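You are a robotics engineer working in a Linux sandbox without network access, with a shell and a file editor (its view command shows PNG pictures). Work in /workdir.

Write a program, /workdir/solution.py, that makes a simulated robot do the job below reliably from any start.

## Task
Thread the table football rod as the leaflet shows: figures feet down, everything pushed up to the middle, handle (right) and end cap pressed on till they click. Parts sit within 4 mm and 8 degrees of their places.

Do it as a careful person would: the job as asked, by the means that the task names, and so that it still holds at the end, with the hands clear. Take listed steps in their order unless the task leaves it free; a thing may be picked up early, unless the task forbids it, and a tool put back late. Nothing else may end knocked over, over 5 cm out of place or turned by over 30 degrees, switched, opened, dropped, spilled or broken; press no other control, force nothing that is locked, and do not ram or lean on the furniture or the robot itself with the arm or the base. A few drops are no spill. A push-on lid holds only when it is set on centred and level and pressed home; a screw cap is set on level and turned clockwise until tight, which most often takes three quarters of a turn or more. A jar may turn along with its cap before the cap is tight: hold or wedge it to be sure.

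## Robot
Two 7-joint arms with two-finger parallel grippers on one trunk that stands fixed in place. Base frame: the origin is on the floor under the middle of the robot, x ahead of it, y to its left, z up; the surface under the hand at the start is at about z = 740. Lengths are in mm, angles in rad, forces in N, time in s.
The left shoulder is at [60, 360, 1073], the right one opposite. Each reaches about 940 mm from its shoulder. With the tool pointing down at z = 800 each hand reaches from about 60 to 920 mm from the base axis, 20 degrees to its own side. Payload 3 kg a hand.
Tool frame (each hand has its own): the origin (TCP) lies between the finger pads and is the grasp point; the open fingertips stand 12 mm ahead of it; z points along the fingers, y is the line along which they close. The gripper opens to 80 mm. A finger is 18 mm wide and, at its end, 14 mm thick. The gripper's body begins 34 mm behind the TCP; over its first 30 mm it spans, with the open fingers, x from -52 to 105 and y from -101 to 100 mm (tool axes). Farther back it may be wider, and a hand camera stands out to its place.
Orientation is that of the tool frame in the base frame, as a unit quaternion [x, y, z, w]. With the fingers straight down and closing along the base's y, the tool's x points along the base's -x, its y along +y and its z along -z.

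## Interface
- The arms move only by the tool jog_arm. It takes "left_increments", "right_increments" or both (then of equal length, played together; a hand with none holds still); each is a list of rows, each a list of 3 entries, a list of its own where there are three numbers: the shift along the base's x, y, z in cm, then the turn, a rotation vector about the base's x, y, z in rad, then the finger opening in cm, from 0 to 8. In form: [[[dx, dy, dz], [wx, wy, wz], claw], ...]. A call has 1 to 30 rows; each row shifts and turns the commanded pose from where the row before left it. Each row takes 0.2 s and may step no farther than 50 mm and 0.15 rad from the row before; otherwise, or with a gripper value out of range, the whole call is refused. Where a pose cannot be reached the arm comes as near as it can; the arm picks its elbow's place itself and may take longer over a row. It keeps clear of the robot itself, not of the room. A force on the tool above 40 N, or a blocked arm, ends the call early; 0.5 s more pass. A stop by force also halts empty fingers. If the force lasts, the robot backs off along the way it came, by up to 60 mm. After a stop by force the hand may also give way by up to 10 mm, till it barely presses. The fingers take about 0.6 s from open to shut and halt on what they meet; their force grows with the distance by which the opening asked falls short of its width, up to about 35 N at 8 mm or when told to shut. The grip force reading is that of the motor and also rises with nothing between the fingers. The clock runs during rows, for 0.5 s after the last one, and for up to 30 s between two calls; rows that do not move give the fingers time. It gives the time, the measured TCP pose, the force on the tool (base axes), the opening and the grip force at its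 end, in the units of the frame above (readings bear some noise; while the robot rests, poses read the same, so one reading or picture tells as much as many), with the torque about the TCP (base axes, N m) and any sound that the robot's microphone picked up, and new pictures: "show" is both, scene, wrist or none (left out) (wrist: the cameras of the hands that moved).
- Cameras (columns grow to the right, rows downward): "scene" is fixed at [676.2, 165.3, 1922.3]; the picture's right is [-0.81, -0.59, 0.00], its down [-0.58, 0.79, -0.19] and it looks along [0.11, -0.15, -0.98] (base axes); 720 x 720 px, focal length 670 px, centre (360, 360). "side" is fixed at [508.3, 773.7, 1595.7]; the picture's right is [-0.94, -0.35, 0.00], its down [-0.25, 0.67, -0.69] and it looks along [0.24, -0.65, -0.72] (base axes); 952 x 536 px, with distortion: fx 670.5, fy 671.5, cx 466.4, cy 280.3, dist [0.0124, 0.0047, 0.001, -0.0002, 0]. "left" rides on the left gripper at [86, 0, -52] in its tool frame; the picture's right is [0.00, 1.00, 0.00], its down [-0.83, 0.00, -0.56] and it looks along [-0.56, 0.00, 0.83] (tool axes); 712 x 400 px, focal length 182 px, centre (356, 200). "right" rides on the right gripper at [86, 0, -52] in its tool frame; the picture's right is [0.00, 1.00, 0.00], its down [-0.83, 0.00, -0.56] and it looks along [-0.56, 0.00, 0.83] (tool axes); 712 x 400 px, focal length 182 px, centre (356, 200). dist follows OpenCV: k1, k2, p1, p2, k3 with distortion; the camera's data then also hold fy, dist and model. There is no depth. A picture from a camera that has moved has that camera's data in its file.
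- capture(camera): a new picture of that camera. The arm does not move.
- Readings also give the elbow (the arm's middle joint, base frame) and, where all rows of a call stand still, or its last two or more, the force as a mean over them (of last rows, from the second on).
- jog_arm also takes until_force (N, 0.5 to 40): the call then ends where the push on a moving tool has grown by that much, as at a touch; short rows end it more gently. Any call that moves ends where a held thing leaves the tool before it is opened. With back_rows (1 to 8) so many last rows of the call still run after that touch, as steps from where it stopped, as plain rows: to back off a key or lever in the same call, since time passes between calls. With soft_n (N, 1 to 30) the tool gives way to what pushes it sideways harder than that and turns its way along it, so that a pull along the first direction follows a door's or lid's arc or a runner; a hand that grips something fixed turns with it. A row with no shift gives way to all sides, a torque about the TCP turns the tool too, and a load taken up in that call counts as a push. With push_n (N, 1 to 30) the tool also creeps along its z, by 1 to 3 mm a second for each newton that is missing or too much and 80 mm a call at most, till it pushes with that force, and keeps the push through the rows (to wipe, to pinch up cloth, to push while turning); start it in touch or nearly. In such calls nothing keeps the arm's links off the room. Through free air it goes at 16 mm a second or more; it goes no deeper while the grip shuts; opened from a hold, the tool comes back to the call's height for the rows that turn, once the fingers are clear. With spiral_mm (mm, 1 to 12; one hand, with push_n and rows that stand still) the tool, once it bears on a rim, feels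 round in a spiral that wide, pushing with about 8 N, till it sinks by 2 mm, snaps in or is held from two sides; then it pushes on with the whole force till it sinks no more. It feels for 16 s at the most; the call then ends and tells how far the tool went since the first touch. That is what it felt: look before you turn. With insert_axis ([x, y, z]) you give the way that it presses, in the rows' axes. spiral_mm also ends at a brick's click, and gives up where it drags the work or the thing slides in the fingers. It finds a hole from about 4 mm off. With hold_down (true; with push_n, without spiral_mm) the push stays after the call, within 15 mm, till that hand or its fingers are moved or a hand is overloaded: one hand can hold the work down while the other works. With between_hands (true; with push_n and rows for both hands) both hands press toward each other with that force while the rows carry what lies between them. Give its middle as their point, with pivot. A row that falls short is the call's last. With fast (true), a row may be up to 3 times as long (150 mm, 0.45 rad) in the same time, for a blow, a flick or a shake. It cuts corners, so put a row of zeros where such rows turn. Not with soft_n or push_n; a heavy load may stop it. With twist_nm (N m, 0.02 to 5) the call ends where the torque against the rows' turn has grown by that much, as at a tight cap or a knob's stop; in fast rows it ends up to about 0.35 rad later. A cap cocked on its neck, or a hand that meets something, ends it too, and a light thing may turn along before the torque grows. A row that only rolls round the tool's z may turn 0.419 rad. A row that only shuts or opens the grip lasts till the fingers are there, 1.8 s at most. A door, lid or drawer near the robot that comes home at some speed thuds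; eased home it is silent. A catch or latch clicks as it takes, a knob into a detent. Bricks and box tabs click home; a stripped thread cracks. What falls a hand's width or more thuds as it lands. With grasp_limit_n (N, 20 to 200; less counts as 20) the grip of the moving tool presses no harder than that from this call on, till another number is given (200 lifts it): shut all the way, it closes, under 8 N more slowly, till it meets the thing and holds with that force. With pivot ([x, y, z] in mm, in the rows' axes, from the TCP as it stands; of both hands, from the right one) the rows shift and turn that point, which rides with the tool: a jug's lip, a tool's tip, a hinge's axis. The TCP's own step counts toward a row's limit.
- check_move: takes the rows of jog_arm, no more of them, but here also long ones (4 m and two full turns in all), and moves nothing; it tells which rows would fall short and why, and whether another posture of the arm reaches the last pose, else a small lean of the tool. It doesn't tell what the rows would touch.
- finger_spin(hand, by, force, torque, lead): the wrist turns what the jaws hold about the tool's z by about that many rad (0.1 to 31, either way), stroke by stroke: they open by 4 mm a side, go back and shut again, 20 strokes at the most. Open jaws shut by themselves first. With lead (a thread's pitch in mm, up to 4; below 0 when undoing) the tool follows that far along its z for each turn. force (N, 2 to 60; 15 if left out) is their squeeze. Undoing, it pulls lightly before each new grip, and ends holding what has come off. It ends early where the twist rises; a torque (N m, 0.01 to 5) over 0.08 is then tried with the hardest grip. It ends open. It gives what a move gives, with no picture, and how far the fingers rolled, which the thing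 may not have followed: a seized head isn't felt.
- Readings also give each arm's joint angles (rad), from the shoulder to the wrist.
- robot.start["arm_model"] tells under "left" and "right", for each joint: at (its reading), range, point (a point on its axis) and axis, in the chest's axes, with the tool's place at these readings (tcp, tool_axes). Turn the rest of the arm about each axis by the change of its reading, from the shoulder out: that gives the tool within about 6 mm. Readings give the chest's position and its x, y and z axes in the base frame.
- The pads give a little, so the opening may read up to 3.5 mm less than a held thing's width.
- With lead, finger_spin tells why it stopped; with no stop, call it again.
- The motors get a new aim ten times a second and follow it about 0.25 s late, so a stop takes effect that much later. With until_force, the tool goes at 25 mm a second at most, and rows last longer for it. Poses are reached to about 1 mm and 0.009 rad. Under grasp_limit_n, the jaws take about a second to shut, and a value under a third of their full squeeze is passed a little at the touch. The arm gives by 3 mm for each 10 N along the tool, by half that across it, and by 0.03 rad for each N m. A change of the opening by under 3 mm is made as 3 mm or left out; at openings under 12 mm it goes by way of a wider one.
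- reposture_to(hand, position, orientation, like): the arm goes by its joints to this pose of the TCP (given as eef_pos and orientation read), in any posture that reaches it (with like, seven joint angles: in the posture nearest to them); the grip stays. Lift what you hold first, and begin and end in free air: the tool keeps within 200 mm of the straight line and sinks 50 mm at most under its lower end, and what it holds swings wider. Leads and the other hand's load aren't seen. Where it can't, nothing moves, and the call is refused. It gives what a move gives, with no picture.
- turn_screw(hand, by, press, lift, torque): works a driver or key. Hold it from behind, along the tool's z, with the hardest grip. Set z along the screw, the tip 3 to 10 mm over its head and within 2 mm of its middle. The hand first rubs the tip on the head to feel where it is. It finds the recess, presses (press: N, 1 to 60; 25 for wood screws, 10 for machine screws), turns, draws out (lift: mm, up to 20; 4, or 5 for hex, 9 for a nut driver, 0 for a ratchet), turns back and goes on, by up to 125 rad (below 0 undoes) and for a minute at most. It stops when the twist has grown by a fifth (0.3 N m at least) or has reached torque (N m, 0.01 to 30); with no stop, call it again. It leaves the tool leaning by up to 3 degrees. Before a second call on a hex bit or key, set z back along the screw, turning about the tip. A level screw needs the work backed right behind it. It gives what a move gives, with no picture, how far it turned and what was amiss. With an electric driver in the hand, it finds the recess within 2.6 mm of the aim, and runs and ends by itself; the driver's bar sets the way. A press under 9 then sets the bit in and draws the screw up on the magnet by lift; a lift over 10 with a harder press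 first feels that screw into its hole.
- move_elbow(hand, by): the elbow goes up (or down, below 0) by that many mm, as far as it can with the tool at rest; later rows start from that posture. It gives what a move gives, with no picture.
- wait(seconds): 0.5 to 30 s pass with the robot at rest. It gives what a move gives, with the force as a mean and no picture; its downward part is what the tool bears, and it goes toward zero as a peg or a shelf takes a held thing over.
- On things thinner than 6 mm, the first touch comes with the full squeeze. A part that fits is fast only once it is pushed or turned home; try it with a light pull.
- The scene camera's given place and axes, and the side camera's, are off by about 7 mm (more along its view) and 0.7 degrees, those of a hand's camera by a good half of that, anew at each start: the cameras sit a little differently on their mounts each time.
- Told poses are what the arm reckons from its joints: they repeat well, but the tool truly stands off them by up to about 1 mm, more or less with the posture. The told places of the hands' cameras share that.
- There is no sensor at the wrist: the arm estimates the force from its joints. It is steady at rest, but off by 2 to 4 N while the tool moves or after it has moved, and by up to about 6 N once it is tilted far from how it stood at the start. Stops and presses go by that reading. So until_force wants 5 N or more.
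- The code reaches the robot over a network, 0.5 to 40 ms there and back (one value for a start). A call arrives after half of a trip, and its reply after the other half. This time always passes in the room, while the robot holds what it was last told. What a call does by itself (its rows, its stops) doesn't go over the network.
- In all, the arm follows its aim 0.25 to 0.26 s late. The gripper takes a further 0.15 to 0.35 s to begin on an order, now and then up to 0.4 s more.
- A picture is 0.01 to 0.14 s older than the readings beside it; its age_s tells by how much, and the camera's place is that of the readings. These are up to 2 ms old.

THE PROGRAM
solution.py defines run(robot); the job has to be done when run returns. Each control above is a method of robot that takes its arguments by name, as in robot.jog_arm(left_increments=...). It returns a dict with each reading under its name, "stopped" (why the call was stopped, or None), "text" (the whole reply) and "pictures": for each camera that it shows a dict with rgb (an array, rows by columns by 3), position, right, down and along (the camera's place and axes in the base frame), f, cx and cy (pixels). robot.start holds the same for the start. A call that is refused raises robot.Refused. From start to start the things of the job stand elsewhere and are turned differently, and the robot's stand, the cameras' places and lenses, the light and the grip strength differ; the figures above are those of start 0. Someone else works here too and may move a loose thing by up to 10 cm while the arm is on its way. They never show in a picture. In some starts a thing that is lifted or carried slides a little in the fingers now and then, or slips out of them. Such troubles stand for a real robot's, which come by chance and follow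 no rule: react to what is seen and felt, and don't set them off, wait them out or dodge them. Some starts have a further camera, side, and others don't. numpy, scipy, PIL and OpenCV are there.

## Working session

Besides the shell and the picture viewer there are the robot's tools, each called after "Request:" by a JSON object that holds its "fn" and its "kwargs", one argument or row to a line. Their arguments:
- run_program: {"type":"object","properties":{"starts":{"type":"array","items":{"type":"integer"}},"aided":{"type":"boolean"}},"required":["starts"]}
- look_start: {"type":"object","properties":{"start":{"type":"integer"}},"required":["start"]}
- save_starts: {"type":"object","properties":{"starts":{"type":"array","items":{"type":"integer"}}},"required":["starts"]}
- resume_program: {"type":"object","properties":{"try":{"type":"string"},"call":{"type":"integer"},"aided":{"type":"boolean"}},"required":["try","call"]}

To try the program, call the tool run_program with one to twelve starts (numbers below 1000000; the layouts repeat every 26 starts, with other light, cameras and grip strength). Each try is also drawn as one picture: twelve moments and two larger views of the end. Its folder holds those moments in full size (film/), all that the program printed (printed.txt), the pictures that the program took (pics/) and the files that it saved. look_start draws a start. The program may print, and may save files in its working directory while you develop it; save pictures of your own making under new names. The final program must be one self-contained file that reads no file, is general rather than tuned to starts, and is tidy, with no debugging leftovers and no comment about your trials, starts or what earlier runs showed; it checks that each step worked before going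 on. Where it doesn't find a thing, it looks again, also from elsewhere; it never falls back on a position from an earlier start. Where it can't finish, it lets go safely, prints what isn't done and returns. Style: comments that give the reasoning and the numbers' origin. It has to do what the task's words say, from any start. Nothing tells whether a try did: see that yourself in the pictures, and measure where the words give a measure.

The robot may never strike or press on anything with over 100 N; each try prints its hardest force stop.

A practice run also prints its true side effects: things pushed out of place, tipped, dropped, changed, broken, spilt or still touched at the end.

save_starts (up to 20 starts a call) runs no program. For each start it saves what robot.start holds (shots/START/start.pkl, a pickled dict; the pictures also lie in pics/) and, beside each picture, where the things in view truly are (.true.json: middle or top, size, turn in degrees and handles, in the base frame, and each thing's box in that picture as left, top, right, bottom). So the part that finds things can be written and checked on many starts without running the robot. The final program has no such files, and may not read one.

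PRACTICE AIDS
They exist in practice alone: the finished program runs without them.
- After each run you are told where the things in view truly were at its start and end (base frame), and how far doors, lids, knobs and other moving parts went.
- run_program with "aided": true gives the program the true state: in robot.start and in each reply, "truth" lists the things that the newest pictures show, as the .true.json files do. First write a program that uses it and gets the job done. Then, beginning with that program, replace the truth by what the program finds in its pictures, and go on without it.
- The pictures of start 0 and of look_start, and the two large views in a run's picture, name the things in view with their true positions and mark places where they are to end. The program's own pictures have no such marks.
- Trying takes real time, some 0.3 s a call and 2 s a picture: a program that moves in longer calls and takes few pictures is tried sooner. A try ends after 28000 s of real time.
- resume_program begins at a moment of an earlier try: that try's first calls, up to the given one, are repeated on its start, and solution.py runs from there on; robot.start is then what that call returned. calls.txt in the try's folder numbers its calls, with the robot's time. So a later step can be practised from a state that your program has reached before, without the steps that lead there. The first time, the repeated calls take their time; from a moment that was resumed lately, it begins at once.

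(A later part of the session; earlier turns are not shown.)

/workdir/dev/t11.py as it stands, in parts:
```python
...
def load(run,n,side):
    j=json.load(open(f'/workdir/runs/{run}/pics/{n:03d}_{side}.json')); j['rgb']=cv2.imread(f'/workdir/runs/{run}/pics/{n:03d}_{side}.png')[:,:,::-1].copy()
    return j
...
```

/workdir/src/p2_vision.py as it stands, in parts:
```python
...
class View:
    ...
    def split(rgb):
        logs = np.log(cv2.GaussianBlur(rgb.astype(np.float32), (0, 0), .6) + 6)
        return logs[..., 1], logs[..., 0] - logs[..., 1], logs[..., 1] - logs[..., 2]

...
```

```bash
cd /workdir; python3 - <<'E'
import glob,json,os,cv2,numpy as np
ims=[]
for s in 502,503:
    F=sorted((int(os.path.basename(f).split('_')[0]),f) for side in('left','right') for f in glob.glob(f'runs/057_start{s}/pics/*_{side}.json'))
    F=[(n,f,json.load(open(f))['position']) for n,f in F if n]; F=[x for x in F if x[2][2]<=995]
    print(s,' '.join(f"{'R' if p[0]>790 else 'b'}{p[1]:.0f}" for n,f,p in F))
    for a,b,c in zip(F,F[1:],F[2:]):
        if b[2][0]>790 and c[2][0]>790 and b[2][2]>950 and c[2][2]>950:
            print('  twice',b[0],c[0]); ims.append(np.hstack([cv2.resize(cv2.imread(x[1][:-4]+'png'),(427,240)) for x in (a,b,c)]))
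cv2.imwrite('v/t20.png',np.vstack(ims))
E
```

```text
502 b-57 R-429 R-219 b-70 b-110 b-118 R-429 R-252 b-173 R-231 b-220 R-254 b-219 R-275 b-287 R-291 b-361 R-329 b-316 R-399 R-397 b217 R586 R377 b225 R272 b277 R587 R411 b332 R390 b375 R413 b379 R434 b442 R448 b516 R487 b481 R565
  twice 251 262
503 b-65 R-428 R-217 b-81 b-110 b-125 R-427 R-253 b-180 R-228 b-232 R-252 b-226 R-274 b-299 R-288 b-372 R-326 b-324 R-400 R-396 b264 R585 R376 b270 R270 b323 R586 R409 b378 R391 b420 R413 b425 R435 b487 R447 b563 R488 b528 R565
  twice 250 262
```

View /workdir/v/t20.png

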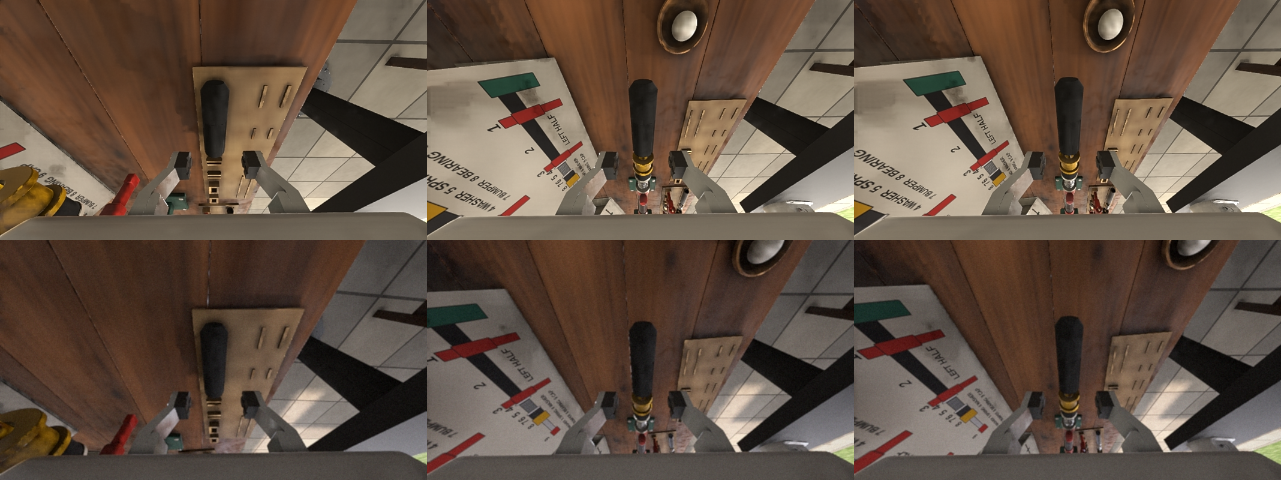

